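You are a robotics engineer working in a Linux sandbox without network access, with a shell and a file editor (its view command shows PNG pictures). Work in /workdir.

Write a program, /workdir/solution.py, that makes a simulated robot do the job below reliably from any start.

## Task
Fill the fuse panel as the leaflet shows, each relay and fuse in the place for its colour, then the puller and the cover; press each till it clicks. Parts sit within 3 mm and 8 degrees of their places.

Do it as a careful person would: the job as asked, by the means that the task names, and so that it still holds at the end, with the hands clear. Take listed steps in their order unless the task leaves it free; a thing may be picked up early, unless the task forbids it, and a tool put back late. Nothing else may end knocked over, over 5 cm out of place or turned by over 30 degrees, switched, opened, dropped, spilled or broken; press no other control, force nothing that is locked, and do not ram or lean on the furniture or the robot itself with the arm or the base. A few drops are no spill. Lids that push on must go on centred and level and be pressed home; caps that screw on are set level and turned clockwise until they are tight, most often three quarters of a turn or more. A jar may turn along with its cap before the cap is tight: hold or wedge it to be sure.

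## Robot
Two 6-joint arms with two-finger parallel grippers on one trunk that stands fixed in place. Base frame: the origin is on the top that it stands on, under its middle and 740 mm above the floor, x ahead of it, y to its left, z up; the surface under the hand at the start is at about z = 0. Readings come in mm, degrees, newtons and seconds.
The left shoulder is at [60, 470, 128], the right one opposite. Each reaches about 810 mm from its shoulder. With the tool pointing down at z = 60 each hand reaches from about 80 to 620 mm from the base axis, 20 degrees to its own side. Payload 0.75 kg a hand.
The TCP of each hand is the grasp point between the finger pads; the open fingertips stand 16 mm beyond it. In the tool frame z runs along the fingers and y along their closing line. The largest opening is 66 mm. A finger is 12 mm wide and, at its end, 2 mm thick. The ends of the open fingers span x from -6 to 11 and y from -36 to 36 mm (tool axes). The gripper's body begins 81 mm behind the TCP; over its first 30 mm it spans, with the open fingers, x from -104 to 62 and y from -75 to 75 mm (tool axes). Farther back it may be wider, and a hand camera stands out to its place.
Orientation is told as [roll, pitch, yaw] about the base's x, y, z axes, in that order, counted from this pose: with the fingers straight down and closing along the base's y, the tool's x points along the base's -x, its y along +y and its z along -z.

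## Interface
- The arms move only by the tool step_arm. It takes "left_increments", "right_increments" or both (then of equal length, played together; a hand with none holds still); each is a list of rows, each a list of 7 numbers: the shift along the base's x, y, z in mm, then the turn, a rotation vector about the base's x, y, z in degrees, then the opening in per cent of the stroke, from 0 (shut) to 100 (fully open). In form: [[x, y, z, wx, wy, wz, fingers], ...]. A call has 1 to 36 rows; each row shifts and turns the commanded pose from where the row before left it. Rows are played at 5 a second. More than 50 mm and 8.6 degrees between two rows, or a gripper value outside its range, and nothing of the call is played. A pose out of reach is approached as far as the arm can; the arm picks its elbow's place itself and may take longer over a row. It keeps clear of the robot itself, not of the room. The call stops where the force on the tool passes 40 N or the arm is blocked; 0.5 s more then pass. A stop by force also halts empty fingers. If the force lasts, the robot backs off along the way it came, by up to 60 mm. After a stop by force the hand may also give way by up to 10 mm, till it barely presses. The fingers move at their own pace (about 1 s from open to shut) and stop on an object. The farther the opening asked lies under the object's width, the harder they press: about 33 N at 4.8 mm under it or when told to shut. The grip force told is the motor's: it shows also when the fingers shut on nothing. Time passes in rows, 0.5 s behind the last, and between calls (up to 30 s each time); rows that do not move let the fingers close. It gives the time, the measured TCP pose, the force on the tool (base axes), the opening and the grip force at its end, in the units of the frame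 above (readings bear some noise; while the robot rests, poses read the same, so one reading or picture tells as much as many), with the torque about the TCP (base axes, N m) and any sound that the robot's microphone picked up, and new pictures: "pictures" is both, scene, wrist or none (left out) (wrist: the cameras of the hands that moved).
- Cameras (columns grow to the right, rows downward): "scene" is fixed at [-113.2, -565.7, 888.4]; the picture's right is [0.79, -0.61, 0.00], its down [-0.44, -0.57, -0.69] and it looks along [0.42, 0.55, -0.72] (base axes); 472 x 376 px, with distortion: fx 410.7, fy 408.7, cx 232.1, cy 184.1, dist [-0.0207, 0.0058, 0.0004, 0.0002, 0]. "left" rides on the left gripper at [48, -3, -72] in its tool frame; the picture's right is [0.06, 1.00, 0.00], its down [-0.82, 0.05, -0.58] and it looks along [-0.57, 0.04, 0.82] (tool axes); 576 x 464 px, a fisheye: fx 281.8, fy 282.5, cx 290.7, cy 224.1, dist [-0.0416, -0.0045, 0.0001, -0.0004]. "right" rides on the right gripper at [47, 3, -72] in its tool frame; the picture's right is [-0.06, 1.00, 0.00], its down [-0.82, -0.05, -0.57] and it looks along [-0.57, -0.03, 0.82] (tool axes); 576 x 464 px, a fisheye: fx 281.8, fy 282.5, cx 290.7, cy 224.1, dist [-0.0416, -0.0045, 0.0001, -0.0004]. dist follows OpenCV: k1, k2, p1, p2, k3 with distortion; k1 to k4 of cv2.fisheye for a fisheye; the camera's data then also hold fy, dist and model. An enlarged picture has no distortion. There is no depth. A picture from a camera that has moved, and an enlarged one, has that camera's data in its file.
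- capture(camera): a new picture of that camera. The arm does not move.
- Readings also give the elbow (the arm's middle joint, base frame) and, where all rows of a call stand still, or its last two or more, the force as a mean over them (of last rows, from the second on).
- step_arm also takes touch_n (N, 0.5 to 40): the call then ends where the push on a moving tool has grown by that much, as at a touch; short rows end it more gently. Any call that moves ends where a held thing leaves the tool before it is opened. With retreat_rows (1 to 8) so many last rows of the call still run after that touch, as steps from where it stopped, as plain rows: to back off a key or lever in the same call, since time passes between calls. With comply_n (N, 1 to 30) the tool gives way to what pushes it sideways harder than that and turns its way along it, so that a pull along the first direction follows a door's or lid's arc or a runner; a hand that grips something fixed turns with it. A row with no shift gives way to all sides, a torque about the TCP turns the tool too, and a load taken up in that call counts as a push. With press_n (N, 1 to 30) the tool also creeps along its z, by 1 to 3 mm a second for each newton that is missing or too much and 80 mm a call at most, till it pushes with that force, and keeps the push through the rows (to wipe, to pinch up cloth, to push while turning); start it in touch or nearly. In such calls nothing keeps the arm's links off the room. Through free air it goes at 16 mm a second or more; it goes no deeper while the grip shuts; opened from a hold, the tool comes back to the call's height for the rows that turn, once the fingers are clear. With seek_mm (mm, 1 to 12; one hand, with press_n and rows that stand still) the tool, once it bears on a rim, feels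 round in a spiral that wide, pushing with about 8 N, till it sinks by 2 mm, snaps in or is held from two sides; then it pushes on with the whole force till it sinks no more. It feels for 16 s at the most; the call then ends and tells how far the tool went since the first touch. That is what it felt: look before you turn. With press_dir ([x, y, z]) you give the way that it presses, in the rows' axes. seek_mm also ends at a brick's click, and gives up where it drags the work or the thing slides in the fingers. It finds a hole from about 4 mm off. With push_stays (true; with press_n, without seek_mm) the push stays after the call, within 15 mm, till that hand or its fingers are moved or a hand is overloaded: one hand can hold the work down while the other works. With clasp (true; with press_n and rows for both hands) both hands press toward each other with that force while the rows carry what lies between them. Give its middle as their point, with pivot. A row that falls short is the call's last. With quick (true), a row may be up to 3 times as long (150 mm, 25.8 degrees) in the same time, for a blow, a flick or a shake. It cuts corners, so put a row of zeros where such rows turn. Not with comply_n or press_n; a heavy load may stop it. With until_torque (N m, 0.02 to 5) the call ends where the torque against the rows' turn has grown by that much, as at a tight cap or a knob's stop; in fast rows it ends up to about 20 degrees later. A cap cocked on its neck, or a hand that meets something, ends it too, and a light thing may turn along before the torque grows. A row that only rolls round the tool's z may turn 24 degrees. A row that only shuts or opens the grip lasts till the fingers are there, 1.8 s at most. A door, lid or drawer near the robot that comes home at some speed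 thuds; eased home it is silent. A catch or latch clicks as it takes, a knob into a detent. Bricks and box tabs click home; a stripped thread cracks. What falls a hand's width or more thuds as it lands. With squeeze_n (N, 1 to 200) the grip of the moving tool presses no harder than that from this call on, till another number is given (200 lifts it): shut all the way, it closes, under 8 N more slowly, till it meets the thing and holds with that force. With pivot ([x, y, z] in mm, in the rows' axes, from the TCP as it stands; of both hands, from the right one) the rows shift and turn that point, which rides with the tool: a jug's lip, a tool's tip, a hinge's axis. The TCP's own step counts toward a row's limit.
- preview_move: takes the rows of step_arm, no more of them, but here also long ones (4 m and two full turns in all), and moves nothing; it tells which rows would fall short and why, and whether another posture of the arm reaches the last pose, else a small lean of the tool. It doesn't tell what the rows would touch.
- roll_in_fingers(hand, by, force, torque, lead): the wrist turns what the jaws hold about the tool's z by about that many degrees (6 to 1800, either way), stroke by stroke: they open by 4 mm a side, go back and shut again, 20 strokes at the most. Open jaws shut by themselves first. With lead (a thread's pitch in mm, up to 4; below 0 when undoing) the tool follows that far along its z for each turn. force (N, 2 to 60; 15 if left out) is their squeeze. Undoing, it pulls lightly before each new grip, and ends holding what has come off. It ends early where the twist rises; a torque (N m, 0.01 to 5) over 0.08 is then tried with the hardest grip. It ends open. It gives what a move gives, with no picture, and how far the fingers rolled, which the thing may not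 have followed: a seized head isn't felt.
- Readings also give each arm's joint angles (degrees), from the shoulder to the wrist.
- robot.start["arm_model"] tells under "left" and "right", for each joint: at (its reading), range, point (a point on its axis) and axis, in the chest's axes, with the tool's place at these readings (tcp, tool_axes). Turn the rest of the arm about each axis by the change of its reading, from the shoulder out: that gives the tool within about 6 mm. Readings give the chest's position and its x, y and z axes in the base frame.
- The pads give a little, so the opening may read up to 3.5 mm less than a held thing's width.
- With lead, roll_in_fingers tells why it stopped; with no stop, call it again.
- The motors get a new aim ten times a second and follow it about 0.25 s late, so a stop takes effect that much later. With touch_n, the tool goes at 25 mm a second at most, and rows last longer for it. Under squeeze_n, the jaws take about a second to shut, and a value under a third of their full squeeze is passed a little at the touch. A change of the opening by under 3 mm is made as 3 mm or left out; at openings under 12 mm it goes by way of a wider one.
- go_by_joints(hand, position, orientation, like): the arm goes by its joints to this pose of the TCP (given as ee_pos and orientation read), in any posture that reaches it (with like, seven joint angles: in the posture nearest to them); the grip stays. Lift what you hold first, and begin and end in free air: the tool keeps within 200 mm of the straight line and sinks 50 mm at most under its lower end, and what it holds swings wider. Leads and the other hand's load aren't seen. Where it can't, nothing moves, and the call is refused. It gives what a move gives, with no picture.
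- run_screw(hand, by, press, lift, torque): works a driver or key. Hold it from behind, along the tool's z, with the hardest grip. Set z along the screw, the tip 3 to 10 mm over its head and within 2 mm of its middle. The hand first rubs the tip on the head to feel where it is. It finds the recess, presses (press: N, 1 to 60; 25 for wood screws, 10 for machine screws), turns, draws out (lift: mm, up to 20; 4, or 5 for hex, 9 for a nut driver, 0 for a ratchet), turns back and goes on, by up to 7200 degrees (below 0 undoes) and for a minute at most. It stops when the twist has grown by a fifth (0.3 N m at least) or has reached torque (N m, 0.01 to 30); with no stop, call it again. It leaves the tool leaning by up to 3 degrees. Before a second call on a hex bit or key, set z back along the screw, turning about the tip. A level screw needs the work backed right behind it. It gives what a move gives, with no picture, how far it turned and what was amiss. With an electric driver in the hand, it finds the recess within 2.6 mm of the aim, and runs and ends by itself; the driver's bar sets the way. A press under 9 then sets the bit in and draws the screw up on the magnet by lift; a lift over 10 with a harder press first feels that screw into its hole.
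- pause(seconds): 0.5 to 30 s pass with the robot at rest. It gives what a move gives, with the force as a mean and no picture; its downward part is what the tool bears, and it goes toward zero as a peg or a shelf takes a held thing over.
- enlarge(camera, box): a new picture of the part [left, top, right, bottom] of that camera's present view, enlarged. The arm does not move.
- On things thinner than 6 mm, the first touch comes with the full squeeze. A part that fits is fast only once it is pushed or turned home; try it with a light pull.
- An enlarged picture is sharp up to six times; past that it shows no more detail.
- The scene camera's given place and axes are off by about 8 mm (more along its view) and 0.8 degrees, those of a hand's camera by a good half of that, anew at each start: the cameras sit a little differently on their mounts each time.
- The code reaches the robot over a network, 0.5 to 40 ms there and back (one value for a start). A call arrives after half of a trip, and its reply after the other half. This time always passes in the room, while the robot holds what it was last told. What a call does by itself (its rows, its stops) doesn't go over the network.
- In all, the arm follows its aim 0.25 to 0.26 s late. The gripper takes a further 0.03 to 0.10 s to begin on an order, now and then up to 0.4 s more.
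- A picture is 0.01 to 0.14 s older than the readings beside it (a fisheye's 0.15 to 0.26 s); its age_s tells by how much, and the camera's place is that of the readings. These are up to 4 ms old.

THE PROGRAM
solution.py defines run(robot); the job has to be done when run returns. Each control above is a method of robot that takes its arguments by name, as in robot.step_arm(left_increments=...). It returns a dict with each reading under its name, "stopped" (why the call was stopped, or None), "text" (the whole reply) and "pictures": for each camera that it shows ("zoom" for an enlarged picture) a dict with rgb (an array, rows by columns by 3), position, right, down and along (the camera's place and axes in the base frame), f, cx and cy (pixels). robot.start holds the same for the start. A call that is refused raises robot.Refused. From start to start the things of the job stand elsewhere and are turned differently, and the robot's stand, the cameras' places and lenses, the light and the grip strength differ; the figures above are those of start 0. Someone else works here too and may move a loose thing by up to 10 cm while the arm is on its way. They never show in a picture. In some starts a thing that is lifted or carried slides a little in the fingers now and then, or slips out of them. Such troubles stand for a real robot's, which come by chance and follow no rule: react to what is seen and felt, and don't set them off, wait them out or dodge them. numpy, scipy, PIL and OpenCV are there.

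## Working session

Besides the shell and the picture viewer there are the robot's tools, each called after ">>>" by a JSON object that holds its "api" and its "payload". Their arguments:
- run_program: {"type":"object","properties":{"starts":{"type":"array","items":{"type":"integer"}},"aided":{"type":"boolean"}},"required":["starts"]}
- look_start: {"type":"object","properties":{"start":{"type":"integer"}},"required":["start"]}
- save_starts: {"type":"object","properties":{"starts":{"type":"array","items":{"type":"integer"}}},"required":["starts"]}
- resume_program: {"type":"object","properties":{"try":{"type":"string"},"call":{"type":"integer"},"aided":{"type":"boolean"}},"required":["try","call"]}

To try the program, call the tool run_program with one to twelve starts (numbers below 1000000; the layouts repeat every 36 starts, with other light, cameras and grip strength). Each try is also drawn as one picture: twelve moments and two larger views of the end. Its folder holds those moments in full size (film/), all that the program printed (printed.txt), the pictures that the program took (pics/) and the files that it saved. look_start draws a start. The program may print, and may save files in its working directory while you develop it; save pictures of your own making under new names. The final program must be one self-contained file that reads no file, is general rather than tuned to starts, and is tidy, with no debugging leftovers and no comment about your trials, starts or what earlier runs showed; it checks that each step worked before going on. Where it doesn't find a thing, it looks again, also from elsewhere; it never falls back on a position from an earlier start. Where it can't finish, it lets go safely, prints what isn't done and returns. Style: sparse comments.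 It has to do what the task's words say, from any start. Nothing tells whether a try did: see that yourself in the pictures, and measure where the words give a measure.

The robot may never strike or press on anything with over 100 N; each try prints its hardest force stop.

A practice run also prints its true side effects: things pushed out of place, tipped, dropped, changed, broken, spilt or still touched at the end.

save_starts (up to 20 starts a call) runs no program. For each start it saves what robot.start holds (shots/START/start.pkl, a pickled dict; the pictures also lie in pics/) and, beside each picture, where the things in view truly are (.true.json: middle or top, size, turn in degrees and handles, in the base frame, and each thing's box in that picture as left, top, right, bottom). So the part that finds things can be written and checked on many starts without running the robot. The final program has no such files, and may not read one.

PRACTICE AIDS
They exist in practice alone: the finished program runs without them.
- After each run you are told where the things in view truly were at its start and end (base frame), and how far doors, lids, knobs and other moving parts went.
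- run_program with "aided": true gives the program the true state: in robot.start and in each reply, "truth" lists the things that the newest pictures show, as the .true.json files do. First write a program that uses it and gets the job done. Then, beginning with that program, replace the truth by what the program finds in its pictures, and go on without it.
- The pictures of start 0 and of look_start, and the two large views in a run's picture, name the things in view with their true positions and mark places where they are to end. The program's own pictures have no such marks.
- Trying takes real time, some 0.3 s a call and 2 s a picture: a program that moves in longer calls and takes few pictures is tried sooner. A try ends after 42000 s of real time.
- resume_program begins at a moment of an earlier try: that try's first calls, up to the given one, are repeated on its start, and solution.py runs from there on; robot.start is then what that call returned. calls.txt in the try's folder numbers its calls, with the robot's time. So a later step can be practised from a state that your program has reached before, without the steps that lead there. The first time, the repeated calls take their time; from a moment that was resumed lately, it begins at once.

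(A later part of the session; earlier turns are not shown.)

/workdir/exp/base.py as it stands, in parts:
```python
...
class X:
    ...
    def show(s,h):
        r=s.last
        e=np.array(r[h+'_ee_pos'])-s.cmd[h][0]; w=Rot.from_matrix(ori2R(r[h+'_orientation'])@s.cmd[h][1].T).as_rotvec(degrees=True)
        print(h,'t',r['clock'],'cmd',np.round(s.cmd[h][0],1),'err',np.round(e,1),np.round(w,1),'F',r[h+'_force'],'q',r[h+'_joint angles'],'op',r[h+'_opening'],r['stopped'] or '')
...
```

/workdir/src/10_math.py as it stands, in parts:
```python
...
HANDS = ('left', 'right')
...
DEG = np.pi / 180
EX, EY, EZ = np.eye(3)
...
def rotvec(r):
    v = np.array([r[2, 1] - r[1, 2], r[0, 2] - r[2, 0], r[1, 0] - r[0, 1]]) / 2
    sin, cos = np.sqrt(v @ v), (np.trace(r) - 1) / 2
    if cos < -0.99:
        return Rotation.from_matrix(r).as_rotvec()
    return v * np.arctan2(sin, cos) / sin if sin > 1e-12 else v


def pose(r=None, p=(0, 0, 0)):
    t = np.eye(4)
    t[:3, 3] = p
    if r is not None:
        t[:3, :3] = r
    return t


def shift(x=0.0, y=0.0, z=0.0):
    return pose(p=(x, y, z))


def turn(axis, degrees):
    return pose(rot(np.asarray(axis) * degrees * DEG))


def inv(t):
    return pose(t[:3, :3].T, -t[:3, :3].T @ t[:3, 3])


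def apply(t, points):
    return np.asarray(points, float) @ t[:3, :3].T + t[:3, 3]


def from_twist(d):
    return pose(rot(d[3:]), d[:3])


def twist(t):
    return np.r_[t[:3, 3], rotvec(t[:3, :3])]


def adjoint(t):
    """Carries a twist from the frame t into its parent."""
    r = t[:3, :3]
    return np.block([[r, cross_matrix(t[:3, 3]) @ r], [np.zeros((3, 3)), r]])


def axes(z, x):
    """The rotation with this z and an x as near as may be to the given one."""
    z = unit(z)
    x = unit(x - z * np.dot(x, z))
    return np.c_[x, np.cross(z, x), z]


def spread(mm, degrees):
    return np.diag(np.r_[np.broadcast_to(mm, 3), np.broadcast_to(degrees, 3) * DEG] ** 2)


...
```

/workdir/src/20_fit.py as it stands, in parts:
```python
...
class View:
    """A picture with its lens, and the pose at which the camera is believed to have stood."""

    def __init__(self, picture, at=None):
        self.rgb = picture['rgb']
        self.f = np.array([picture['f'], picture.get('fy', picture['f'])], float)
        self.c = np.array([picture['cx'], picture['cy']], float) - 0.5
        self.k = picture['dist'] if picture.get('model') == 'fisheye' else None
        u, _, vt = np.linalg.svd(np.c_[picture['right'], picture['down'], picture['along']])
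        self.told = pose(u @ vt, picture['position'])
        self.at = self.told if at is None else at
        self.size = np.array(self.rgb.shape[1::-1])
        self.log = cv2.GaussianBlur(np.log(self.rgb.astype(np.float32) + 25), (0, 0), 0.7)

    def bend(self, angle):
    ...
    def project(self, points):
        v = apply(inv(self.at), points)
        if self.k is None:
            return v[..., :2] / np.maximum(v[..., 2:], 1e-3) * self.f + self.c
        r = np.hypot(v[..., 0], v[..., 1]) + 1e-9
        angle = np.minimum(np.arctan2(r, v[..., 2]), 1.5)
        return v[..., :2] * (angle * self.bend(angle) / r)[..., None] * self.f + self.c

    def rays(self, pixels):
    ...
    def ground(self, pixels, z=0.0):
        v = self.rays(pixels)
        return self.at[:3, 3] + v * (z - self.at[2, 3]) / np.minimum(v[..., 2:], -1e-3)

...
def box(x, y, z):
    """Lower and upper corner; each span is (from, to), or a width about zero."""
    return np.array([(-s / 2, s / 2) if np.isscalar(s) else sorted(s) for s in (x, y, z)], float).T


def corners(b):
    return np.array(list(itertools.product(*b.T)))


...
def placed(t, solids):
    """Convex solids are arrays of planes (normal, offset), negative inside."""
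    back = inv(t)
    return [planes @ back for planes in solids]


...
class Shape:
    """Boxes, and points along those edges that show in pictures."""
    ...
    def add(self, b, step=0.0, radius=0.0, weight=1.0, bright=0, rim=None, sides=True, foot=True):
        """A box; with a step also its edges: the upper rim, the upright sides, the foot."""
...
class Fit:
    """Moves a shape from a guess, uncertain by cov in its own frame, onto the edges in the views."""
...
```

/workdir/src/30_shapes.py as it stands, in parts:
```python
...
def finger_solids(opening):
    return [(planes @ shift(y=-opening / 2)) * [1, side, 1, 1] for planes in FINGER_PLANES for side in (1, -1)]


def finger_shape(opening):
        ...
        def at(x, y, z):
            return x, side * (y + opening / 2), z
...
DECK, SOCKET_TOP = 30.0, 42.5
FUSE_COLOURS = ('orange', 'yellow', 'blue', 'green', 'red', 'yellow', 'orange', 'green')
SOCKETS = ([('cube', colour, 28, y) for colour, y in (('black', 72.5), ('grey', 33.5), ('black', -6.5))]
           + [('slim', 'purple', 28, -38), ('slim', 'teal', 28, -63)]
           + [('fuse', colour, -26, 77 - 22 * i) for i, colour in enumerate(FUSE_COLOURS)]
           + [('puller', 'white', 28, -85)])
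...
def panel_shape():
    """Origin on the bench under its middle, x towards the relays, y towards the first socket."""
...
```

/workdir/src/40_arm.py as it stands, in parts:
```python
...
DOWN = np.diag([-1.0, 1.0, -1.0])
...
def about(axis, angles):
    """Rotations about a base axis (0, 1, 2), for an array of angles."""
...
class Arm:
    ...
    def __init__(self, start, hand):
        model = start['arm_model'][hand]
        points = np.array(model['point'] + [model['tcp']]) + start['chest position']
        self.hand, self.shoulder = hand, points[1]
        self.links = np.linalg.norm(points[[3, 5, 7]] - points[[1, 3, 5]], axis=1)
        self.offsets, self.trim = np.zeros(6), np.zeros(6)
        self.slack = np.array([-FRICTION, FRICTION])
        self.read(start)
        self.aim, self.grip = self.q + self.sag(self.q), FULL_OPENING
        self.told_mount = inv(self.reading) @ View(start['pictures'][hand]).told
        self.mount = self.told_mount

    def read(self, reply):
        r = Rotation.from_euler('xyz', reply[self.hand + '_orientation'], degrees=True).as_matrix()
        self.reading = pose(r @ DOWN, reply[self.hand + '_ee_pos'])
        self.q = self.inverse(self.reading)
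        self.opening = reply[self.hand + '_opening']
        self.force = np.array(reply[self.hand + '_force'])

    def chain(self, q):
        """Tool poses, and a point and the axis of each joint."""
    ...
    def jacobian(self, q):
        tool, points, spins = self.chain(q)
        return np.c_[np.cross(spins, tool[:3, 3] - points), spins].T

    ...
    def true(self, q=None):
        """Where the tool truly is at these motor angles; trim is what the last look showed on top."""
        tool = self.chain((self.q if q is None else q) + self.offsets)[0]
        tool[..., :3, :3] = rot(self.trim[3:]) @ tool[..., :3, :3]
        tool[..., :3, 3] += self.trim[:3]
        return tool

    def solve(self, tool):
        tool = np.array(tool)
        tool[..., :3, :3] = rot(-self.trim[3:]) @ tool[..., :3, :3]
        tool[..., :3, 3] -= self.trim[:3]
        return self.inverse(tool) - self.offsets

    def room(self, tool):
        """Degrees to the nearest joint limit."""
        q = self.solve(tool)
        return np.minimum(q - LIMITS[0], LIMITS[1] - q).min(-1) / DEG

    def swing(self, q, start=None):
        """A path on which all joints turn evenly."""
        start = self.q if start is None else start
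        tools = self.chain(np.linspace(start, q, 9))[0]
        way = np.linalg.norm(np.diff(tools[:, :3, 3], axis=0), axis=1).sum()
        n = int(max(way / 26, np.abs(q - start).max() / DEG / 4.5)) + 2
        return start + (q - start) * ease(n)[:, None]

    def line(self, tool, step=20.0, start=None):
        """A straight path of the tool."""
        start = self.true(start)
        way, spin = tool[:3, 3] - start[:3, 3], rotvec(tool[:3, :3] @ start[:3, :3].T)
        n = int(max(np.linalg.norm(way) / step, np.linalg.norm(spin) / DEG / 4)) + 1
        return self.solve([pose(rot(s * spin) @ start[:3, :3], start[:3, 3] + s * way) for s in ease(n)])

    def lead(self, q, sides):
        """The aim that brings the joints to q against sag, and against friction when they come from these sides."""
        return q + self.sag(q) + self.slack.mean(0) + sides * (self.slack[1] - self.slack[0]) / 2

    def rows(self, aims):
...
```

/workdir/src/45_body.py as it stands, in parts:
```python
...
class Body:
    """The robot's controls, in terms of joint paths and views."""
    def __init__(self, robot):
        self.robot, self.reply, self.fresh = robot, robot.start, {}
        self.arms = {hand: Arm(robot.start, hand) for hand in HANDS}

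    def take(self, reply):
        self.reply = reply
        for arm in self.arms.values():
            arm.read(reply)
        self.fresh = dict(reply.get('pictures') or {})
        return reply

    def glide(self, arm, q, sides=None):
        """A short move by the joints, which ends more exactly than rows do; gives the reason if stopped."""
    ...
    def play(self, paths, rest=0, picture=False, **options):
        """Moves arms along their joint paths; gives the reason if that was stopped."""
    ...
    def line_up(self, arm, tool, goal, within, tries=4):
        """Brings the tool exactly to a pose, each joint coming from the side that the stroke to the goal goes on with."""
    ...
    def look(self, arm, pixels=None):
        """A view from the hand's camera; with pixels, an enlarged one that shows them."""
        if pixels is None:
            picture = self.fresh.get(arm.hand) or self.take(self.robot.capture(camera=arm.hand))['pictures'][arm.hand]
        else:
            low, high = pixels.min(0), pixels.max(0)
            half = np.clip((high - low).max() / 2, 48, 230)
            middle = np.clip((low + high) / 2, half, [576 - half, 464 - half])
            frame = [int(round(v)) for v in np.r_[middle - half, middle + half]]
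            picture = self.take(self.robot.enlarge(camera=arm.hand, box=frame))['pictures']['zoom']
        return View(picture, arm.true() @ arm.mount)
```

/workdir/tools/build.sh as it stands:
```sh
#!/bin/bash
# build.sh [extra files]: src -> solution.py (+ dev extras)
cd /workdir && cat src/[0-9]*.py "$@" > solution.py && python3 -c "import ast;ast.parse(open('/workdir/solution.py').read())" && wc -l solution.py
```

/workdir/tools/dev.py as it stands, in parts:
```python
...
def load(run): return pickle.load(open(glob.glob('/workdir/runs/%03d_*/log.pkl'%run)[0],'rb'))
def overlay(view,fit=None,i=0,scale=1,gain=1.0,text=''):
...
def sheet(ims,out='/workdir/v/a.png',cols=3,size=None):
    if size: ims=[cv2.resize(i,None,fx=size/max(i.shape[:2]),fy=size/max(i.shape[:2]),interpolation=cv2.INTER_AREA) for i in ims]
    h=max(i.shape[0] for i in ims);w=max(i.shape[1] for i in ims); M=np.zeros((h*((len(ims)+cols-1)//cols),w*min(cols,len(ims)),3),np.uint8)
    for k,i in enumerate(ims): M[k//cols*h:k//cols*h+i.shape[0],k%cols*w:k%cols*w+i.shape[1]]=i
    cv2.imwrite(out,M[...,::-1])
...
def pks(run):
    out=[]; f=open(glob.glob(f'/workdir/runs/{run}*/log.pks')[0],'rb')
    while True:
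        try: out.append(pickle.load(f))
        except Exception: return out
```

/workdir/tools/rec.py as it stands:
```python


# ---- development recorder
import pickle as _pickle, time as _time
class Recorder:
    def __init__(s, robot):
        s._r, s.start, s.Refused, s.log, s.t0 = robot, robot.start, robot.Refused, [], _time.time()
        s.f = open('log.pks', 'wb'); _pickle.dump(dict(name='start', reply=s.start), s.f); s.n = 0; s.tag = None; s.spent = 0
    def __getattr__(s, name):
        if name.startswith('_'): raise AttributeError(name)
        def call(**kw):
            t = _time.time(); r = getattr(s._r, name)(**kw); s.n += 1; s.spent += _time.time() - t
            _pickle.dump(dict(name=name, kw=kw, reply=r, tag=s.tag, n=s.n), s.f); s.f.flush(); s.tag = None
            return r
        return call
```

View /workdir/v/a.png

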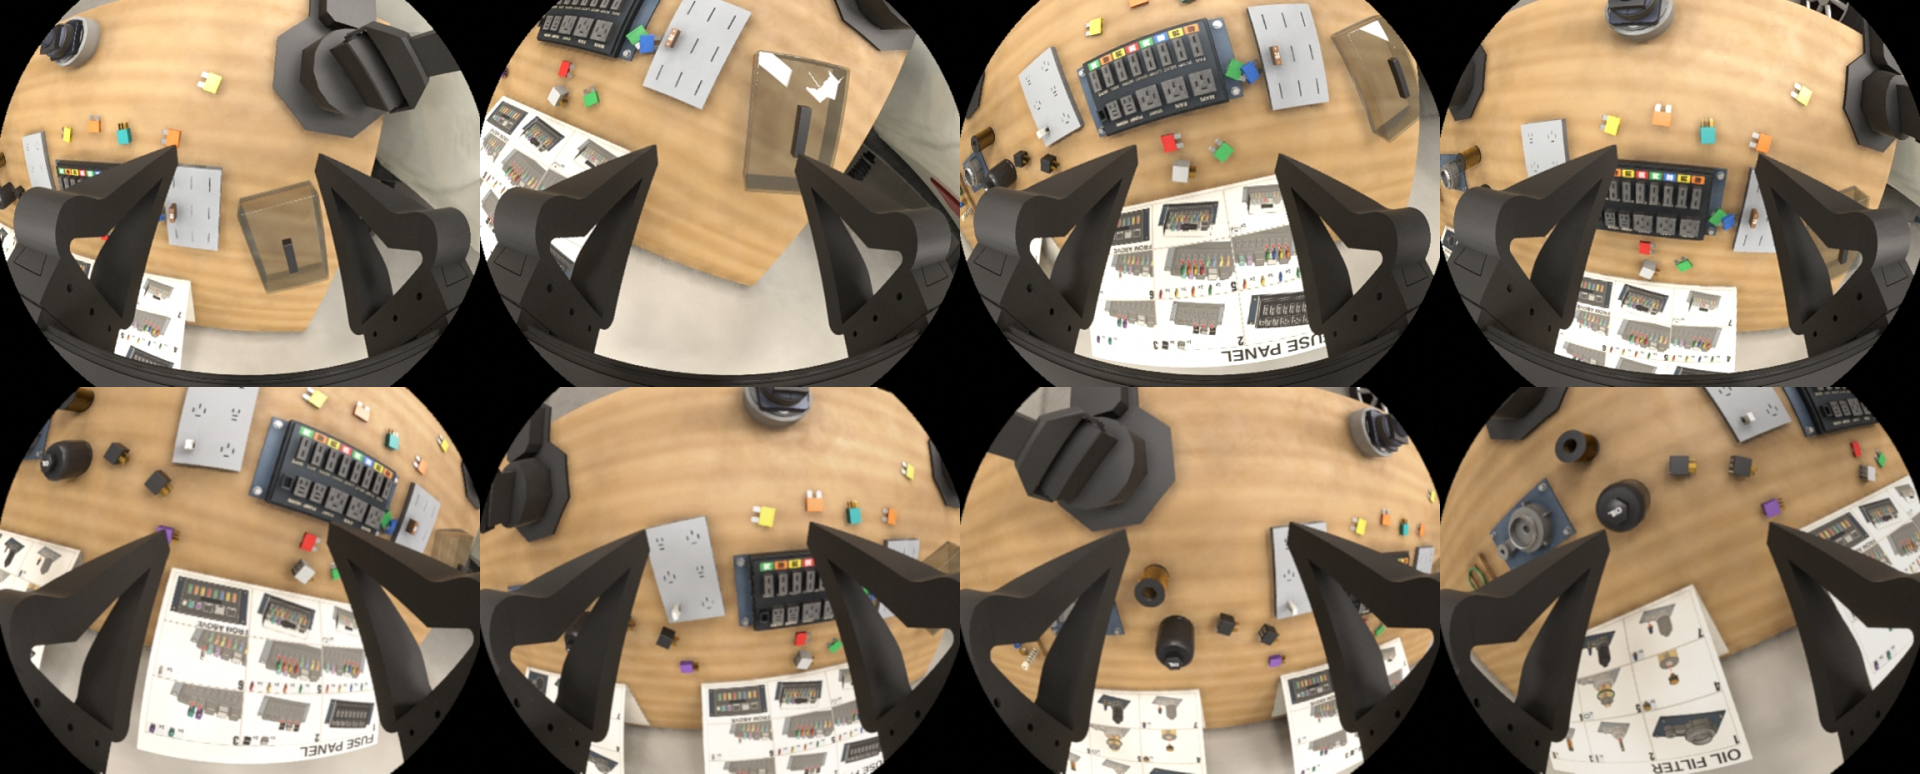

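```bash
cd /workdir && cat > /tmp/t.py <<'EOF'
exec(open('/workdir/tools/dev.py').read())
def wood(rgb):
    h,s,v=cv2.cvtColor(rgb.astype(np.float32)/255,cv2.COLOR_RGB2HSV).transpose(2,0,1)
    m=(h>15)&(h<48)&(s>.3)&(s<.8)&(v>.25); c=np.median(rgb[m],0); return c,np.median(h[m]),np.median(s[m]),m.mean()
for s in range(0,20):
    st=pickle.load(open(f'shots/{s}/start.pkl','rb'))
    print(s,*['%s h%.0f s%.2f'%wood(st['pictures'][h]['rgb'])[:3] for h in HANDS])
for run in('008_start11','008_start12'):
  for h in HANDS: print([wood(e['reply']['pictures'][h]['rgb'])[0].tolist() for e in pks(run) if e.get('tag')=='survey'])
d=pickle.load(open('/workdir/runs/007_start13/log.pkl','rb'))
print([(int(wood(r['pictures']['left']['rgb'])[0][0]),int(np.median(r['pictures']['left']['rgb'][420:440,250:330]))) for r in d['log'] if 'left' in r.get('pictures',{})])
# leaflet corners
L=[e['reply']['pictures'] for e in pks('008_start11') if e.get('tag')=='survey']
def tri(obs):
    A=np.zeros((3,3));b=np.zeros(3)
    for p,u in obs:
        v=View(p); r=v.rays(np.array(u)*1.2); M=np.eye(3)-np.outer(r,r); A+=M;b+=M@v.at[:3,3]
    return np.linalg.solve(A,b)
print('oil foot',tri([(L[2]['right'],(1200-960,689-387)),(L[3]['right'],(1693-1440,585-387))]))
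print('fuse foot',tri([(L[0]['right'],(172,568-387)),(L[1]['right'],(702-480,684-387))]))
v=View(L[0]['right']); print(v.ground(np.array([172,568-387])*1.2),v.ground(np.array([330,597-387])*1.2),v.at[:3,3],v.rays(np.array([139,749-387])*1.2))
v=View(L[3]['right']); print(v.ground(np.array([1693-1440,585-387])*1.2),v.ground(np.array([1740-1440,650-387])*1.2),v.at[:3,3],v.rays(np.array([1753-1440,758-387])*1.2))
EOF
python3 /tmp/t.py
```

```text
0 [140. 107.  71.] h32 s0.48 [149. 117.  77.] h33 s0.48
1 [198. 163. 110.] h36 s0.42 [156. 127.  86.] h35 s0.45
2 [180. 143.  96.] h34 s0.45 [196. 161. 112.] h35 s0.42
3 [118.  92.  59.] h34 s0.48 [173. 134.  87.] h33 s0.49
4 [150. 122.  84.] h34 s0.43 [143. 117.  80.] h35 s0.43
5 [172. 136.  92.] h32 s0.45 [171. 135.  94.] h32 s0.45
6 [143. 116.  79.] h34 s0.42 [186. 146. 100.] h32 s0.46
7 [188. 145.  99.] h31 s0.45 [188. 149. 102.] h33 s0.46
8 [163. 130.  88.] h34 s0.46 [186. 148. 103.] h32 s0.45
9 [151. 122.  85.] h34 s0.42 [153. 127.  89.] h35 s0.41
10 [176. 150. 106.] h37 s0.38 [153. 131.  95.] h37 s0.38
11 [186. 149. 104.] h33 s0.42 [174. 138.  95.] h32 s0.45
12 [136. 107.  74.] h32 s0.44 [117.  93.  63.] h33 s0.46
13 [175. 141.  98.] h34 s0.42 [155. 122.  84.] h31 s0.45
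14 [171. 142.  99.] h37 s0.40 [173. 141.  99.] h34 s0.42
15 [185. 148. 101.] h33 s0.43 [179. 136.  87.] h31 s0.51
16 [159. 127.  93.] h30 s0.40 [157. 123.  86.] h32 s0.45
17 [134. 108.  76.] h33 s0.42 [144. 115.  80.] h33 s0.43
18 [158. 125.  81.] h36 s0.47 [141. 109.  70.] h33 s0.50
19 [171. 142. 101.] h35 s0.39 [169. 138.  95.] h35 s0.44
[[226.0, 182.0, 129.0], [212.0, 170.0, 118.0], [202.0, 163.0, 114.0], [224.0, 181.0, 129.0]]
[[197.0, 157.0, 110.0], [205.0, 164.0, 117.0], [204.0, 163.0, 114.0], [169.0, 134.0, 93.0]]
[[160.0, 128.0, 89.0], [143.0, 113.0, 78.0], [146.0, 115.0, 80.0], [170.0, 137.0, 97.0]]
[[122.0, 97.0, 66.0], [125.0, 101.0, 69.0], [125.0, 100.0, 67.0], [123.0, 98.0, 67.0]]
[(171, 75), (180, 147), (181, 177), (181, 172), (173, 140), (161, 125), (177, 31), (173, 115), (169, 57), (177, 112), (182, 182), (180, 151), (179, 37), (179, 131), (197, 92), (170, 147), (164, 135), (179, 181), (185, 74), (175, 214), (176, 152), (172, 70)]
oil foot [ 522.32 -369.11   62.55]
fuse foot [ 512.53 -165.15   66.67]
[ 554.5  -187.66    0.  ] [529.78 118.58   0.  ] [ 329.3 -122.8  356.5] [ 0.97 -0.12 -0.2 ]
[ 562.86 -387.31    0.  ] [ 775.28 -353.22    0.  ] [ 344.4 -314.4  352.3] [ 0.97 -0.12 -0.2 ]
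```

```bash
cd /workdir && python3 - <<'EOF'
s=open('/workdir/src/30_shapes.py').read()
s+='''

HEIGHT = {'cube': 26.0, 'slim': 26.0, 'fuse': 21.6, 'puller': 42.0, 'cover': 76.0}
BODY = {'cube': box(28, 28, (0, 26)), 'slim': box(23, 15.3, (0, 26)), 'fuse': box(29.2, 7.7, (0, 21.6)),
        'puller': box(13, 8, (0, 42))}
BLADE = 11.5
BLADES = {  # middle, and size along x and y
    'cube': ((8.7, 0, 0.8, 6.4), (-7.2, 0, 6.4, 0.8), (0, 8.7, 6.4, 0.8), (0, -8.7, 6.4, 0.8)),
    'slim': ((7.3, 0, 0.8, 6.4), (0.5, 0, 0.8, 6.4), (-7, 4.3, 4.8, 0.8), (-7, -4.3, 4.8, 0.8)),
    'fuse': ((8.15, 0, 8.1, 0.8), (-8.15, 0, 8.1, 0.8)), 'puller': ()}


def part_shape(kind, step=1.2):
    """Origin in the middle of the body's foot; seated, its axes are the panel's."""
    shape = Shape()
    if kind == 'fuse':
        shape.add(box(29.2, 7.7, (0, 18)), step, 0.5, rim=False)
        shape.add(box(29.2, 8.9, (18, 21.6)), step, 0.5)
    else:
        shape.add(BODY[kind], step, 1)
    for x, y, wide, deep in BLADES[kind]:
        shape.add(box(wide, deep, (1.5 - BLADE, 0)) + [x, y, 0], step * 1.5, weight=0.5, rim=False, foot=False)
        along = EX * (wide > deep) + EY * (wide < deep)
        tip, half, face = np.array([x, y, -BLADE]), along * (max(wide, deep) / 2 - 1.3), np.cross(along, EZ)
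        for side in (face, -face):
            shape.line(tip - half + 0.2 * side, tip + half + 0.2 * side, -EZ, side, step, weight=0.5)
    return shape
'''
open('/workdir/src/30_shapes.py','w').write(s)
EOF
cat > src/50_scene.py <<'EOF'


# ---------------------------------------------------------------- colours

BENCH = np.array([172.0, 138.0, 95.0])
HUES = {  # hue, its tolerance, least saturation; with the picture balanced on the bench's colour
    'red': (357, 14, 0.25), 'orange': (21, 7, 0.25), 'yellow': (56, 13, 0.25), 'green': (130, 30, 0.18),
    'teal': (180, 18, 0.3), 'blue': (218, 16, 0.45), 'purple': (275, 25, 0.22)}


def hsv(rgb):
    return cv2.cvtColor(np.asarray(rgb, np.float32) / 255, cv2.COLOR_RGB2HSV).transpose(2, 0, 1)


def bench_gain(rgb):
    hue, sat, value = hsv(rgb)
    wood = (hue > 15) & (hue < 48) & (sat > 0.3) & (sat < 0.7) & (value > 0.25)
    return BENCH / np.median(rgb[wood], 0) if wood.mean() > 0.02 else np.ones(3)


def ramp(x, low, high):
    return np.clip((x - low) / (high - low), 0, 1)


def likeness(view, colour):
    """From 0 to 1 for each pixel."""
    hue, sat, value = view.tones
    centre, tolerance, least = HUES[colour]
    off = np.abs((hue - centre + 180) % 360 - 180)
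    return ramp(off, 1.3 * tolerance, 0.8 * tolerance) * ramp(sat, least - 0.06, least + 0.06) * ramp(value, 0.12, 0.2)


def blobs(weights, least):
    count, _, stats, centres = cv2.connectedComponentsWithStats((weights > 0.5).astype(np.uint8))
    return centres[1:][stats[1:, 4] >= least].reshape(-1, 2)


# ---------------------------------------------------------------- the panel as the yardstick for both arms

def align(view, points, pixels, guess, cov):
    """The pose near the guess that puts these points on these pixels, and its uncertainty."""
    at, info = guess, np.linalg.inv(cov)
    for _ in range(6):
        now = view.project(apply(at, points)).ravel()
        jac = np.array([view.project(apply(at @ from_twist(d), points)).ravel() - now for d in np.eye(6) * 1e-4]).T / 1e-4
        normal = jac.T @ jac / 4 + info
        at = at @ from_twist(np.linalg.solve(normal, jac.T @ (pixels.ravel() - now) / 4 - info @ twist(inv(guess) @ at)))
    return at, np.linalg.inv(normal)


def sway(tool, at, mm, degrees):
    """The uncertainty of a thing's pose that comes of the tool's."""
    carry = adjoint(inv(at) @ tool)
    return carry @ spread(mm, degrees) @ carry.T


def spot_panel(view, tool):
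    """A first pose of the panel, from its row of coloured labels."""
    labels = np.array([[-53, y, DECK] for kind, _, _, y in SOCKETS if kind == 'fuse'])
    pixels = {c: blobs(cv2.GaussianBlur(likeness(view, c), (0, 0), 1.2) * 1.3, 8) for c in set(FUSE_COLOURS)}
    places = {c: view.ground(p, DECK) for c, p in pixels.items()}
    best = []
    for (i, a), (j, b) in itertools.combinations(enumerate(FUSE_COLOURS), 2):
        for p, q in itertools.product(places[a], places[b]) if j - i in (2, 3, 4) else ():
            if abs(np.linalg.norm(p - q) / 22 / (j - i) - 1) < 0.25:
                gaps = [np.linalg.norm(places[c] - p - (q - p) * (k - i) / (j - i), axis=1) for k, c in enumerate(FUSE_COLOURS)]
                matches = [(k, g.argmin()) for k, g in enumerate(gaps) if len(g) and g.min() < 6]
                if len(matches) > len(best):
                    r = axes(EZ, np.cross(p - q, EZ))
                    best, guess = matches, pose(r, p - r @ labels[i])
    if len(best) < 5:
        return None
    return align(view, labels[[k for k, _ in best]], np.array([pixels[FUSE_COLOURS[k]][n] for k, n in best]),
                 guess, sway(tool, guess, 12, 3) + spread([20, 20, 0.1], [0.1, 0.1, 5]))


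def calibrate(arms, sights, panel, settled):
    """The joint offsets, and until it is settled the panel's place, that explain the sights of the panel."""
    prior = np.r_[np.tile([1, 1.2, 1.5, 2.5, 1.2, 3], 2) * DEG, np.array([200, 200, 1]) * (1e-6 if settled else 1)]
    for _ in range(3):
        normal = np.diag(prior ** -2.0)
        pull = -normal @ np.r_[arms[0].offsets, arms[1].offsets, 0, 0, 0]
        for arm, q, tool, cov in sights:
            seen, model = panel @ tool, arm.chain(q + arm.offsets)[0]
            miss = np.r_[seen[:3, 3] - model[:3, 3], rotvec(seen[:3, :3] @ model[:3, :3].T)]
            carry = adjoint(shift(*-seen[:3, 3]) @ panel)
            jac, k = np.zeros((6, 15)), 6 * arms.index(arm)
            jac[:, k:k + 6] = arm.jacobian(q + arm.offsets)
            jac[:, 12:] = -carry[:, [0, 1, 5]]
            info = np.linalg.inv(carry @ cov @ carry.T + spread(1.3, 0.35))
            normal += jac.T @ info @ jac
            pull += jac.T @ info @ miss
        d = np.linalg.solve(normal, pull)
        for k, arm in enumerate(arms):
            arm.offsets = arm.offsets + d[6 * k:6 * k + 6]
        panel = panel @ from_twist(np.r_[d[12:14], 0, 0, 0, d[14]])
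    return panel
EOF
python3 - <<'EOF'
s=open('/workdir/src/20_fit.py').read()
s=s.replace("def __init__(self, picture, at=None):\n        self.rgb = picture['rgb']","def __init__(self, picture, at=None, gain=1.0):\n        self.rgb = picture['rgb']")
s=s.replace("        self.log = cv2.GaussianBlur(np.log(self.rgb.astype(np.float32) + 25), (0, 0), 0.7)\n","        balanced = (self.rgb * gain).astype(np.float32)\n        self.log = cv2.GaussianBlur(np.log(balanced + 25), (0, 0), 0.7)\n        self.tones = hsv(cv2.GaussianBlur(balanced, (0, 0), 0.7))\n")
open('/workdir/src/20_fit.py','w').write(s)
s=open('/workdir/src/40_arm.py').read()
s=s.replace('''        self.told_mount = inv(self.reading) @ View(start['pictures'][hand]).told
        self.mount = self.told_mount
''','''        self.gain = bench_gain(start['pictures'][hand]['rgb'])
        self.mount = inv(self.reading) @ View(start['pictures'][hand]).told
''')
open('/workdir/src/40_arm.py','w').write(s)
s=open('/workdir/src/45_body.py').read()
s=s.replace("        return View(picture, arm.true() @ arm.mount)","        view = View(picture, arm.true() @ arm.mount, arm.gain)\n        view.arm, view.q, view.opening = arm, arm.q, arm.opening\n        return view")
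s=s.replace("self.robot, self.reply, self.fresh = robot, robot.start, {}","self.robot, self.reply, self.fresh = robot, robot.start, dict(robot.start['pictures'])")
open('/workdir/src/45_body.py','w').write(s)
EOF
cat > /tmp/t.py <<'EOF'
exec(open('/workdir/tools/dev.py').read())
class R: pass
for run in('008_start11','008_start12'):
    L=pks(run); r=R(); r.start=L[0]['reply']; b=Body(r); arms=list(b.arms.values()); S=panel_shape(); views=[]
    for a in arms:
        v=b.look(a); v.at=a.mount
        f=Fit(finger_shape(66),np.eye(4),sway(a.mount,np.eye(4),[3,3,5],[.3,.3,.5]),[v],floor=.03); print(f.share,twist(inv(a.mount)@inv(f.at)@a.mount)*[1,1,1,57,57,57]); a.mount=inv(f.at)@a.mount
        views.append(b.look(a))
    for e in L:
        if e.get('tag')=='survey':
            b.take(e['reply']); views+=[b.look(a) for a in arms]
    sights=[]; ims=[]
    for v in views:
        t0=time.time(); tool=v.at@inv(v.arm.mount); g=spot_panel(v,tool); f=None
        if g:
            f=Fit(S,g[0],g[1],[v],placed(tool,finger_solids(66))); print(v.arm.hand,f.share,f.count,twist(f.at),time.time()-t0)
            if f.share>.7: sights.append((v.arm,v.q,inv(f.at)@tool,f.cov)); P=f.at
        ims.append(overlay(v,f))
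    P=calibrate(arms,sights,pose(axes(EZ,P[:3,0]),P[:3,3]*[1,1,0]),False); print(twist(P),[a.offsets/DEG for a in arms])
    for a,q,t,c in sights: print(twist(inv(a.true(q))@P@t)*[1,1,1,57,57,57])
sheet(ims,cols=4,size=400)
EOF
python3 /tmp/t.py
```

```text
0.9914772727272726 [-1.78 -1.26 -9.1   0.07 -0.07 -0.17]
0.9607954545454546 [-2.06  1.28  5.96 -0.04 -0.06 -0.3 ]
left 0.9684740567758885 699 [319.78  46.88  -5.63   0.04  -0.03  -0.03] 0.15634965896606445
right 0.952764555108019 695 [326.8   25.9   -9.66  -0.05  -0.07   0.05] 0.13460278511047363
left 0.8864289821736631 143 [313.25  51.84  -2.11   0.04  -0.01  -0.03] 0.08703875541687012
right 0.9048111743404036 648 [329.11  25.96 -10.79  -0.05  -0.06   0.03] 0.1272599697113037
left 0.9736231884057971 700 [320.56  46.25  -3.16   0.04  -0.02  -0.02] 0.13318252563476562
left 0.9379851573829224 565 [325.21  39.69   1.9    0.03  -0.02  -0.03] 0.12147760391235352Traceback (most recent call last):
  File "/tmp/t.py", line 19, in <module>
    P=calibrate(arms,sights,pose(axes(EZ,P[:3,0]),P[:3,3]*[1,1,0]),False); print(twist(P),[a.offsets/DEG for a in arms])
  File "<string>", line 3, in calibrate
ValueError: dictionary update sequence element #0 has length 4; 2 is required
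```

```bash
cd /workdir && sed -i 's/^def calibrate(/def calshape(/' tools/calib.py && python3 /tmp/t.py
```

```text
0.9914772727272726 [-1.78 -1.26 -9.1   0.07 -0.07 -0.17]
0.9607954545454546 [-2.06  1.28  5.96 -0.04 -0.06 -0.3 ]
left 0.9684740567758885 699 [319.78  46.88  -5.63   0.04  -0.03  -0.03] 0.15247201919555664
right 0.952764555108019 695 [326.8   25.9   -9.66  -0.05  -0.07   0.05] 0.13922405242919922
left 0.8864289821736631 143 [313.25  51.84  -2.11   0.04  -0.01  -0.03] 0.08834719657897949
right 0.9048111743404036 648 [329.11  25.96 -10.79  -0.05  -0.06   0.03] 0.13740181922912598
left 0.9736231884057971 700 [320.56  46.25  -3.16   0.04  -0.02  -0.02] 0.133101224899292
left 0.9379851573829224 565 [325.21  39.69   1.9    0.03  -0.02  -0.03] 0.11832308769226074
[320.23  34.02  -0.    -0.    -0.     0.  ] [array([ 1.22,  0.02, -0.04, -2.48, -0.91, -1.13]), array([-2.62, -0.32,  0.38,  4.74,  0.22,  1.09])]
[-1.51  0.62  0.05  0.22  0.46  0.12]
[-1.19 -0.62 -0.21 -0.03  0.22 -0.01]
[-3.27 -6.39  7.73 -0.06 -0.56  0.15]
[ 0.31 -0.94  1.52 -0.5  -0.01 -0.01]
[ 0.84  1.29  1.27  0.48  0.05 -0.06]
[ 2.15  1.18  2.34  0.29 -0.81 -0.01]
0.9914772727272726 [-0.93 -5.21  2.7   0.08  0.27  0.38]
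0.9897727272727272 [ 2.64  4.18 -3.08 -0.1  -0.1  -0.21]
left 0.9353967442879042 682 [330.28  -3.23  -2.91   0.02  -0.     0.07] 0.11998820304870605
right 0.9776455218464218 705 [302.06 -11.44   7.49   0.03   0.05  -0.01] 0.11733722686767578
left 0.8204915769124551 146 [332.79  18.93  -1.6    0.03  -0.     0.07] 0.08370351791381836
right 0.953538862353452 694 [300.77 -13.66   9.59   0.02   0.04   0.02] 0.1256239414215088
right 0.9046565422910591 469 [297.05 -15.7   -1.7    0.01   0.04   0.  ] 0.10475754737854004
left 0.9554647002993356 690 [323.23  -7.51   0.72   0.03   0.     0.07] 0.12207627296447754
right 0.7492537313432838 18 [296.82  -0.83   4.75   0.01  -0.01  -0.05] 0.0658426284790039
left 0.9238822033069173 487 [325.94   6.82   0.09   0.03  -0.01   0.06] 0.10266900062561035
[318.06 -16.87  -0.     0.    -0.    -0.  ] [array([ 0.14,  0.43, -0.17, -0.73, -1.17,  3.94]), array([ 0.81,  0.53, -0.12, -3.16, -0.86,  0.41])]
[-0.51  1.02 -0.03  0.16  0.15  0.13]
[ 1.04 -0.25  0.34 -0.12 -0.11 -0.06]
[-8.78 -9.21  6.33 -0.22  0.23  0.31]
[ 1.29 -0.77  1.05 -0.41 -0.11  0.11]
[-2.28 -0.39 -1.68 -0.12  0.53 -0.13]
[ 0.03  0.63  1.39  0.3  -0.18 -0.01]
[-29.29 -16.14  -6.86  -0.61   3.09  -3.01]
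[ 0.28  0.62 -0.25  0.13  0.18 -0.11]
```

```bash
cd /workdir && cat > exp/m1.py <<'EOF'

TIP = np.array([3.1, 0, 16])
STIFFNESS = np.array([43, 265, 227, 10.4, 37, 10.4]) * 1000
def tool_at(x,y,z,yaw=0,tilt=0): return pose(about(2,yaw*DEG)@about(1,tilt*DEG)@DOWN,(x,y,z))
def grasp(r,tip): return pose(r,np.asarray(tip)-r@TIP)
def tw(t): return twist(t)*[1,1,1,1/DEG,1/DEG,1/DEG]
class M:
    def __init__(s,robot):
        s.truth=robot.start['truth']; s.robot=robot=Recorder(robot); s.b=b=Body(robot); s.arms=list(b.arms.values()); s.S=panel_shape(); s.sights=[]; s.P=None; s.k=0
        for a in s.arms:
            v=b.look(a); v.at=a.mount
            f=Fit(finger_shape(66),np.eye(4),sway(a.mount,np.eye(4),[3,3,5],[.3,.3,.5]),[v],floor=.03); a.mount=inv(f.at)@a.mount
        views=[b.look(a) for a in s.arms]
        for a in s.arms: b.glide(a,a.q)
        L,R=s.arms
        b.play({a:a.line(shift(z=max(0,250-a.true()[2,3]))@a.true()) for a in (L,R)})
        for pl,pr in (((330,130,220,-20,0),(250,-350,250,0,0)),((240,60,200,20,0),(250,-350,250,0,0)),((250,380,250,0,0),(330,-80,220,20,0)),((250,380,250,0,0),(240,-30,200,-20,0))):
            b.play({L:L.swing(L.solve(tool_at(*pl))),R:R.swing(R.solve(tool_at(*pr)))},rest=1); views.append(b.look(L if pl[1]<300 else R))
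        for v in views:
            tool=v.at@inv(v.arm.mount); g=spot_panel(v,tool)
            if g:
                f=Fit(s.S,g[0],g[1],[v],placed(tool,finger_solids(66)))
                if f.share>.7 and f.count>300: s.sights.append((v.arm,v.q,inv(f.at)@tool,f.cov)); P=f.at
        s.P=calibrate(s.arms,s.sights,pose(axes(EZ,P[:3,0]),P[:3,3]*[1,1,0]),False); print(len(s.sights),tw(s.P),[a.offsets/DEG for a in s.arms])
        s.park(R)
    def park(s,a): s.go(a,tool_at(230,330 if a.hand=='left' else -300,200))
    def go(s,a,T,**kw):
        a.trim[:]=0; print('  go',a.hand,T[:3,3],'room %.0f'%a.room(T),s.b.play({a:a.swing(a.solve(T))},**kw))
    def dump(s,v,f,name):
        im=cv2.cvtColor(v.rgb,cv2.COLOR_RGB2BGR).copy()
        if f is not None and hasattr(f,'seen'):
            for u,g in zip(f.seen['u'],f.seen['good']): cv2.circle(im,tuple(np.rint(u*16).astype(int)),14,(0,255,0) if g else (255,0,255),-1,cv2.LINE_AA,4)
        s.k+=1; cv2.imwrite('m%02d_%s.png'%(s.k,name),im)
    def zoom(s,a,v,at,kind,pad=8):
        v.at=a.true()@a.mount; return s.b.look(a,v.project(apply(at,corners(BODY[kind]+[[-pad,-pad,-pad-BLADE],[pad]*3]))))
    def register(s,a,extra=()):
        v=s.b.look(a); tool=a.true(); f=Fit(s.S,s.P,sway(tool,s.P,3,.8),[v],placed(tool,finger_solids(a.opening))+list(extra)); s.dump(v,f,'panel')
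        if f.share>.7 and f.count>200:
            T=s.P@inv(f.at)@tool; old=a.trim.copy(); a.trim=np.zeros(6); m=a.true(); a.trim=np.r_[T[:3,3]-m[:3,3],rotvec(T[:3,:3]@m[:3,:3].T)]; print('  reg %.2f %d trim'%(f.share,f.count),a.trim*[1,1,1,57,57,57])
        return v
    def inhand(s,a,kind,guess,name):
        v=s.b.look(a); z=s.zoom(a,v,a.true()@guess,kind); z.at=a.mount
        f=Fit(part_shape(kind),guess,sway(np.eye(4),guess,[2,1,2],[2,4,2]),[z],finger_solids(s.width),floor=.03); s.dump(z,f,name); print('  inhand %.2f %d'%(f.share,f.count),tw(inv(guess)@f.at),'open',a.opening)
        return f.at
    def grip(s,a,mm,rows=1):
        a.grip=mm; return s.b.take(s.robot.step_arm(**{a.hand+'_increments':[[0]*6+[100*mm/66]]*rows}))
    def part(s,i,giver,taker):
        b=s.b; kind,colour,sx,sy=SOCKETS[i]; t=[t for t in s.truth if t['name'] in('cube relay','slim relay','maxi fuse')][i]; g,r=b.arms[giver],b.arms[taker]; print(kind,colour,t['centre'],t['yaw'])
        shape=part_shape(kind); c=np.array(t['centre']); size=BODY[kind][1]-BODY[kind][0]
        g.grip=66; s.go(g,tool_at(c[0]+5,c[1],95),rest=1); v=s.register(g); z=b.look(g,v.project(c+corners(box(70,70,20)))); best=None
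        for yaw in range(0,360,90):
            W=pose(about(2,(t['yaw']+yaw)*DEG)@about(0,np.pi/2),c)@shift(z=-(HEIGHT[kind]-BLADE)/2)
            for k in range(4 if kind=='cube' else 2 if kind=='slim' else 1):
                W1=W@turn(EZ,k*(90 if kind=='cube' else 180)); f=Fit(shape,W1,sway(shift(*c),W1,[3,3,2],[1.5,1.5,4]),[z],floor=.03)
                if f.count and (best is None or f.score>best.score): best=f
        s.dump(z,best,'lying'); W=best.at; print('  lying %.2f'%best.share,apply(W,[0,0,(HEIGHT[kind]-BLADE)/2]),W[2,:3])
        up=np.round(W[2,:3]); options=[]
        for flip in(1,-1):
            G=grasp(axes(-up,flip*EZ),[0,0,{'fuse':5.5}.get(kind,7)]-up*(np.abs(up)@size/2-{'fuse':1.2,'slim':2.5,'cube':10}[kind])); options.append((min(g.room(W@G),25)+flip,G))
        G=max(options,key=lambda o:o[0])[1]; s.width=abs(G[:3,1]@size); g.grip=s.width+9; T=W@G; above=T@shift(z=-(np.abs(up)@size+8))
        b.play({g:g.swing(g.solve(T@shift(z=-50)))}); v=s.register(g); z=s.zoom(g,v,W,kind)
        f=Fit(shape,W,sway(g.true(),W,2,.7),[z],placed(g.true(),finger_solids(g.opening)),floor=.03); s.dump(z,f,'lying2'); print('  lying2 %.2f'%f.share,tw(inv(W)@f.at)); W=f.at;T=W@G; above=T@shift(z=-(np.abs(up)@size+8))
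        print('  lineup',b.line_up(g,above,T,1.2)[:3]); b.play({g:g.line(T,8)}); print('  at',tw(inv(T)@g.true()),g.force)
        s.grip(g,0); held=inv(g.true())@W; print('  gripped',g.opening,b.reply[g.hand+'_grip_force'])
        b.play({g:g.line(shift(z=110-T[2,3])@g.true())}); held=s.inhand(g,kind,inv(G),'giver')
        side=1 if giver=='left' else -1
        upv=np.round(held[2,:3])*-1; Rh=np.c_[[0,side,1.],[0,-side,1.]]/2**.5  # giver side, taker side
        Hr=np.c_[Rh,np.cross(*Rh.T)]@np.c_[upv,EZ,np.cross(upv,EZ)].T; H=pose(Hr,[190,0,110]); depth={'fuse':12,'slim':10,'cube':11}[kind]
        Gr=grasp(axes(-EZ,-Hr.T@EX),[0,0,HEIGHT[kind]-depth]); thick=abs(Gr[:3,1]@size); r.grip=thick+10
        s.go(g,H@inv(held)); H=g.true()@held; s.go(r,H@Gr@shift(z=-depth-70)); b.play({r:r.line(H@Gr@shift(z=-depth-18))},rest=1)
        v=b.look(r); s.dump(v,None,'meet'); z=s.zoom(r,v,H,kind,12); scr=placed(g.true(),finger_solids(s.width))+placed(r.true(),finger_solids(r.opening))
        f=Fit(shape,H,sway(H,H,3,.8),[z],scr,floor=.03); s.dump(z,f,'meet'); print('  meet %.2f %d'%(f.share,f.count),tw(inv(H)@f.at)); H=f.at
        T=H@Gr; print('  lineup',b.line_up(r,T@shift(z=-depth-6),T,1.2)[:3]); b.play({r:r.line(T,8)}); print('  at',tw(inv(T)@r.true()),r.force)
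        s.dump(b.look(g),None,'both'); s.grip(r,0); print('  gripped',r.opening,r.force,g.force); s.grip(g,s.width+10); b.play({g:g.line(g.true()@shift(z=-50))},rest=1); s.dump(b.look(g),None,'taken')
        s.width=thick; held=s.inhand(r,kind,inv(Gr),'taker'); s.park(g)
        seat=s.P@shift(sx,sy,SOCKET_TOP)
        if kind=='fuse' and (seat@inv(held))[0,0]>0: held=held@turn(EZ,180)
        at=lambda h:seat@shift(z=h)@inv(held)
        b.play({r:r.line(shift(z=50)@r.true())}); s.go(r,at(90)); b.play({r:r.line(at(BLADE+14))},rest=1)
        scr=lambda:placed(r.true()@held,shape.solids)
        s.register(r,scr()); held=s.inhand(r,kind,held,'over')
        print('  lineup',b.line_up(r,at(BLADE+4),at(BLADE-5),.8)[:3]); s.register(r,scr()); show=lambda n:print('  ',n,tw(inv(seat)@r.true()@held),r.force,[l for l in b.reply['text'].split('\n') if not l.startswith(('left','right','chest','clock'))]); show('above')
        print('  lineup',b.line_up(r,at(BLADE+4),at(BLADE-5),.8)[:3]); b.play({r:r.line(at(BLADE-5),4)},rest=1); show('enter'); b.play({r:r.line(at(0),4)},rest=1); show('down'); s.dump(b.look(r),None,'down')
        for F in (8,14,20,26,32):
            q=r.solve(at(0)); aim=r.lead(q,0)+r.jacobian(q)[2]*-F/STIFFNESS
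            b.take(s.robot.step_arm(**{r.hand+'_increments':r.rows([aim])+[[0]*7]})); show('press %d'%F)
            if 'click' in b.reply['text'] or b.reply['stopped']: break
        print(set(b.reply)-set(s.robot.start)); b.glide(r,r.q,0); s.dump(b.look(r),None,'pressed'); s.grip(r,thick+4); print('  opened',r.opening); b.play({r:r.line(shift(z=45)@r.true())},rest=1); v=s.register(r)
        z=s.zoom(r,v,seat,kind); f=Fit(shape,seat,spread([1,1,4],2),[z],placed(s.P,s.S.solids)+placed(r.true(),finger_solids(r.opening)),floor=.03); s.dump(z,f,'seated'); print('  seated %.2f'%f.share,tw(inv(seat)@f.at))
        b.play({r:r.line(shift(z=60)@r.true())}); s.park(r)
def run(robot):
    np.set_printoptions(precision=1,suppress=True,linewidth=170); m=M(robot)
    m.part(10,'left','right'); m.part(4,'left','right')
EOF
tools/build.sh tools/rec.py exp/m1.py; python3 -c "
import json,glob
for f in glob.glob('/workdir/shots/11/**/*.true.json',recursive=True): print(f,[(t['name'][:6],t['centre'][:2]) for t in json.load(open(f))['things']])
import pickle;print(pickle.load(open('/workdir/shots/11/start.pkl','rb')).keys())"
```

```text
848 solution.py
/workdir/shots/11/pics/000_scene.true.json [('cube r', [392.0, -224.0]), ('cube r', [479.0, 39.0]), ('cube r', [355.0, -305.0]), ('slim r', [471.0, -199.0]), ('slim r', [189.0, 120.0]), ('maxi f', [195.0, 209.0]), ('maxi f', [101.0, 270.0]), ('maxi f', [343.0, 183.0]), ('maxi f', [460.0, 105.0]), ('maxi f', [427.0, 32.0]), ('maxi f', [189.0, -39.0]), ('maxi f', [170.0, 47.0]), ('maxi f', [340.0, 161.0]), ('fuse p', [326.0, -192.0]), ('panel ', [366.0, 430.0]), ('spare ', [325.0, 218.0])]
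/workdir/shots/11/pics/000_right.true.json [('cube r', [392.0, -224.0]), ('cube r', [479.0, 39.0]), ('cube r', [355.0, -305.0]), ('slim r', [471.0, -199.0]), ('slim r', [189.0, 120.0]), ('maxi f', [195.0, 209.0]), ('maxi f', [101.0, 270.0]), ('maxi f', [343.0, 183.0]), ('maxi f', [460.0, 105.0]), ('maxi f', [427.0, 32.0]), ('maxi f', [189.0, -39.0]), ('maxi f', [170.0, 47.0]), ('maxi f', [340.0, 161.0]), ('fuse p', [326.0, -192.0]), ('panel ', [366.0, 430.0]), ('spare ', [325.0, 218.0])]
/workdir/shots/11/pics/000_left.true.json [('cube r', [392.0, -224.0]), ('cube r', [479.0, 39.0]), ('cube r', [355.0, -305.0]), ('slim r', [471.0, -199.0]), ('slim r', [189.0, 120.0]), ('maxi f', [195.0, 209.0]), ('maxi f', [101.0, 270.0]), ('maxi f', [343.0, 183.0]), ('maxi f', [460.0, 105.0]), ('maxi f', [427.0, 32.0]), ('maxi f', [189.0, -39.0]), ('maxi f', [170.0, 47.0]), ('maxi f', [340.0, 161.0]), ('fuse p', [326.0, -192.0]), ('panel ', [366.0, 430.0]), ('spare ', [325.0, 218.0])]
dict_keys(['stopped', 'text', 'clock', 'left_ee_pos', 'left_orientation', 'left_force', 'left_ft_torque', 'left_opening', 'left_grip_force', 'left_joint angles', 'left_elbow', 'right_ee_pos', 'right_orientation', 'right_force', 'right_ft_torque', 'right_opening', 'right_grip_force', 'right_joint angles', 'right_elbow', 'chest position', 'chest axes', 'pictures', 'arm_model'])
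```

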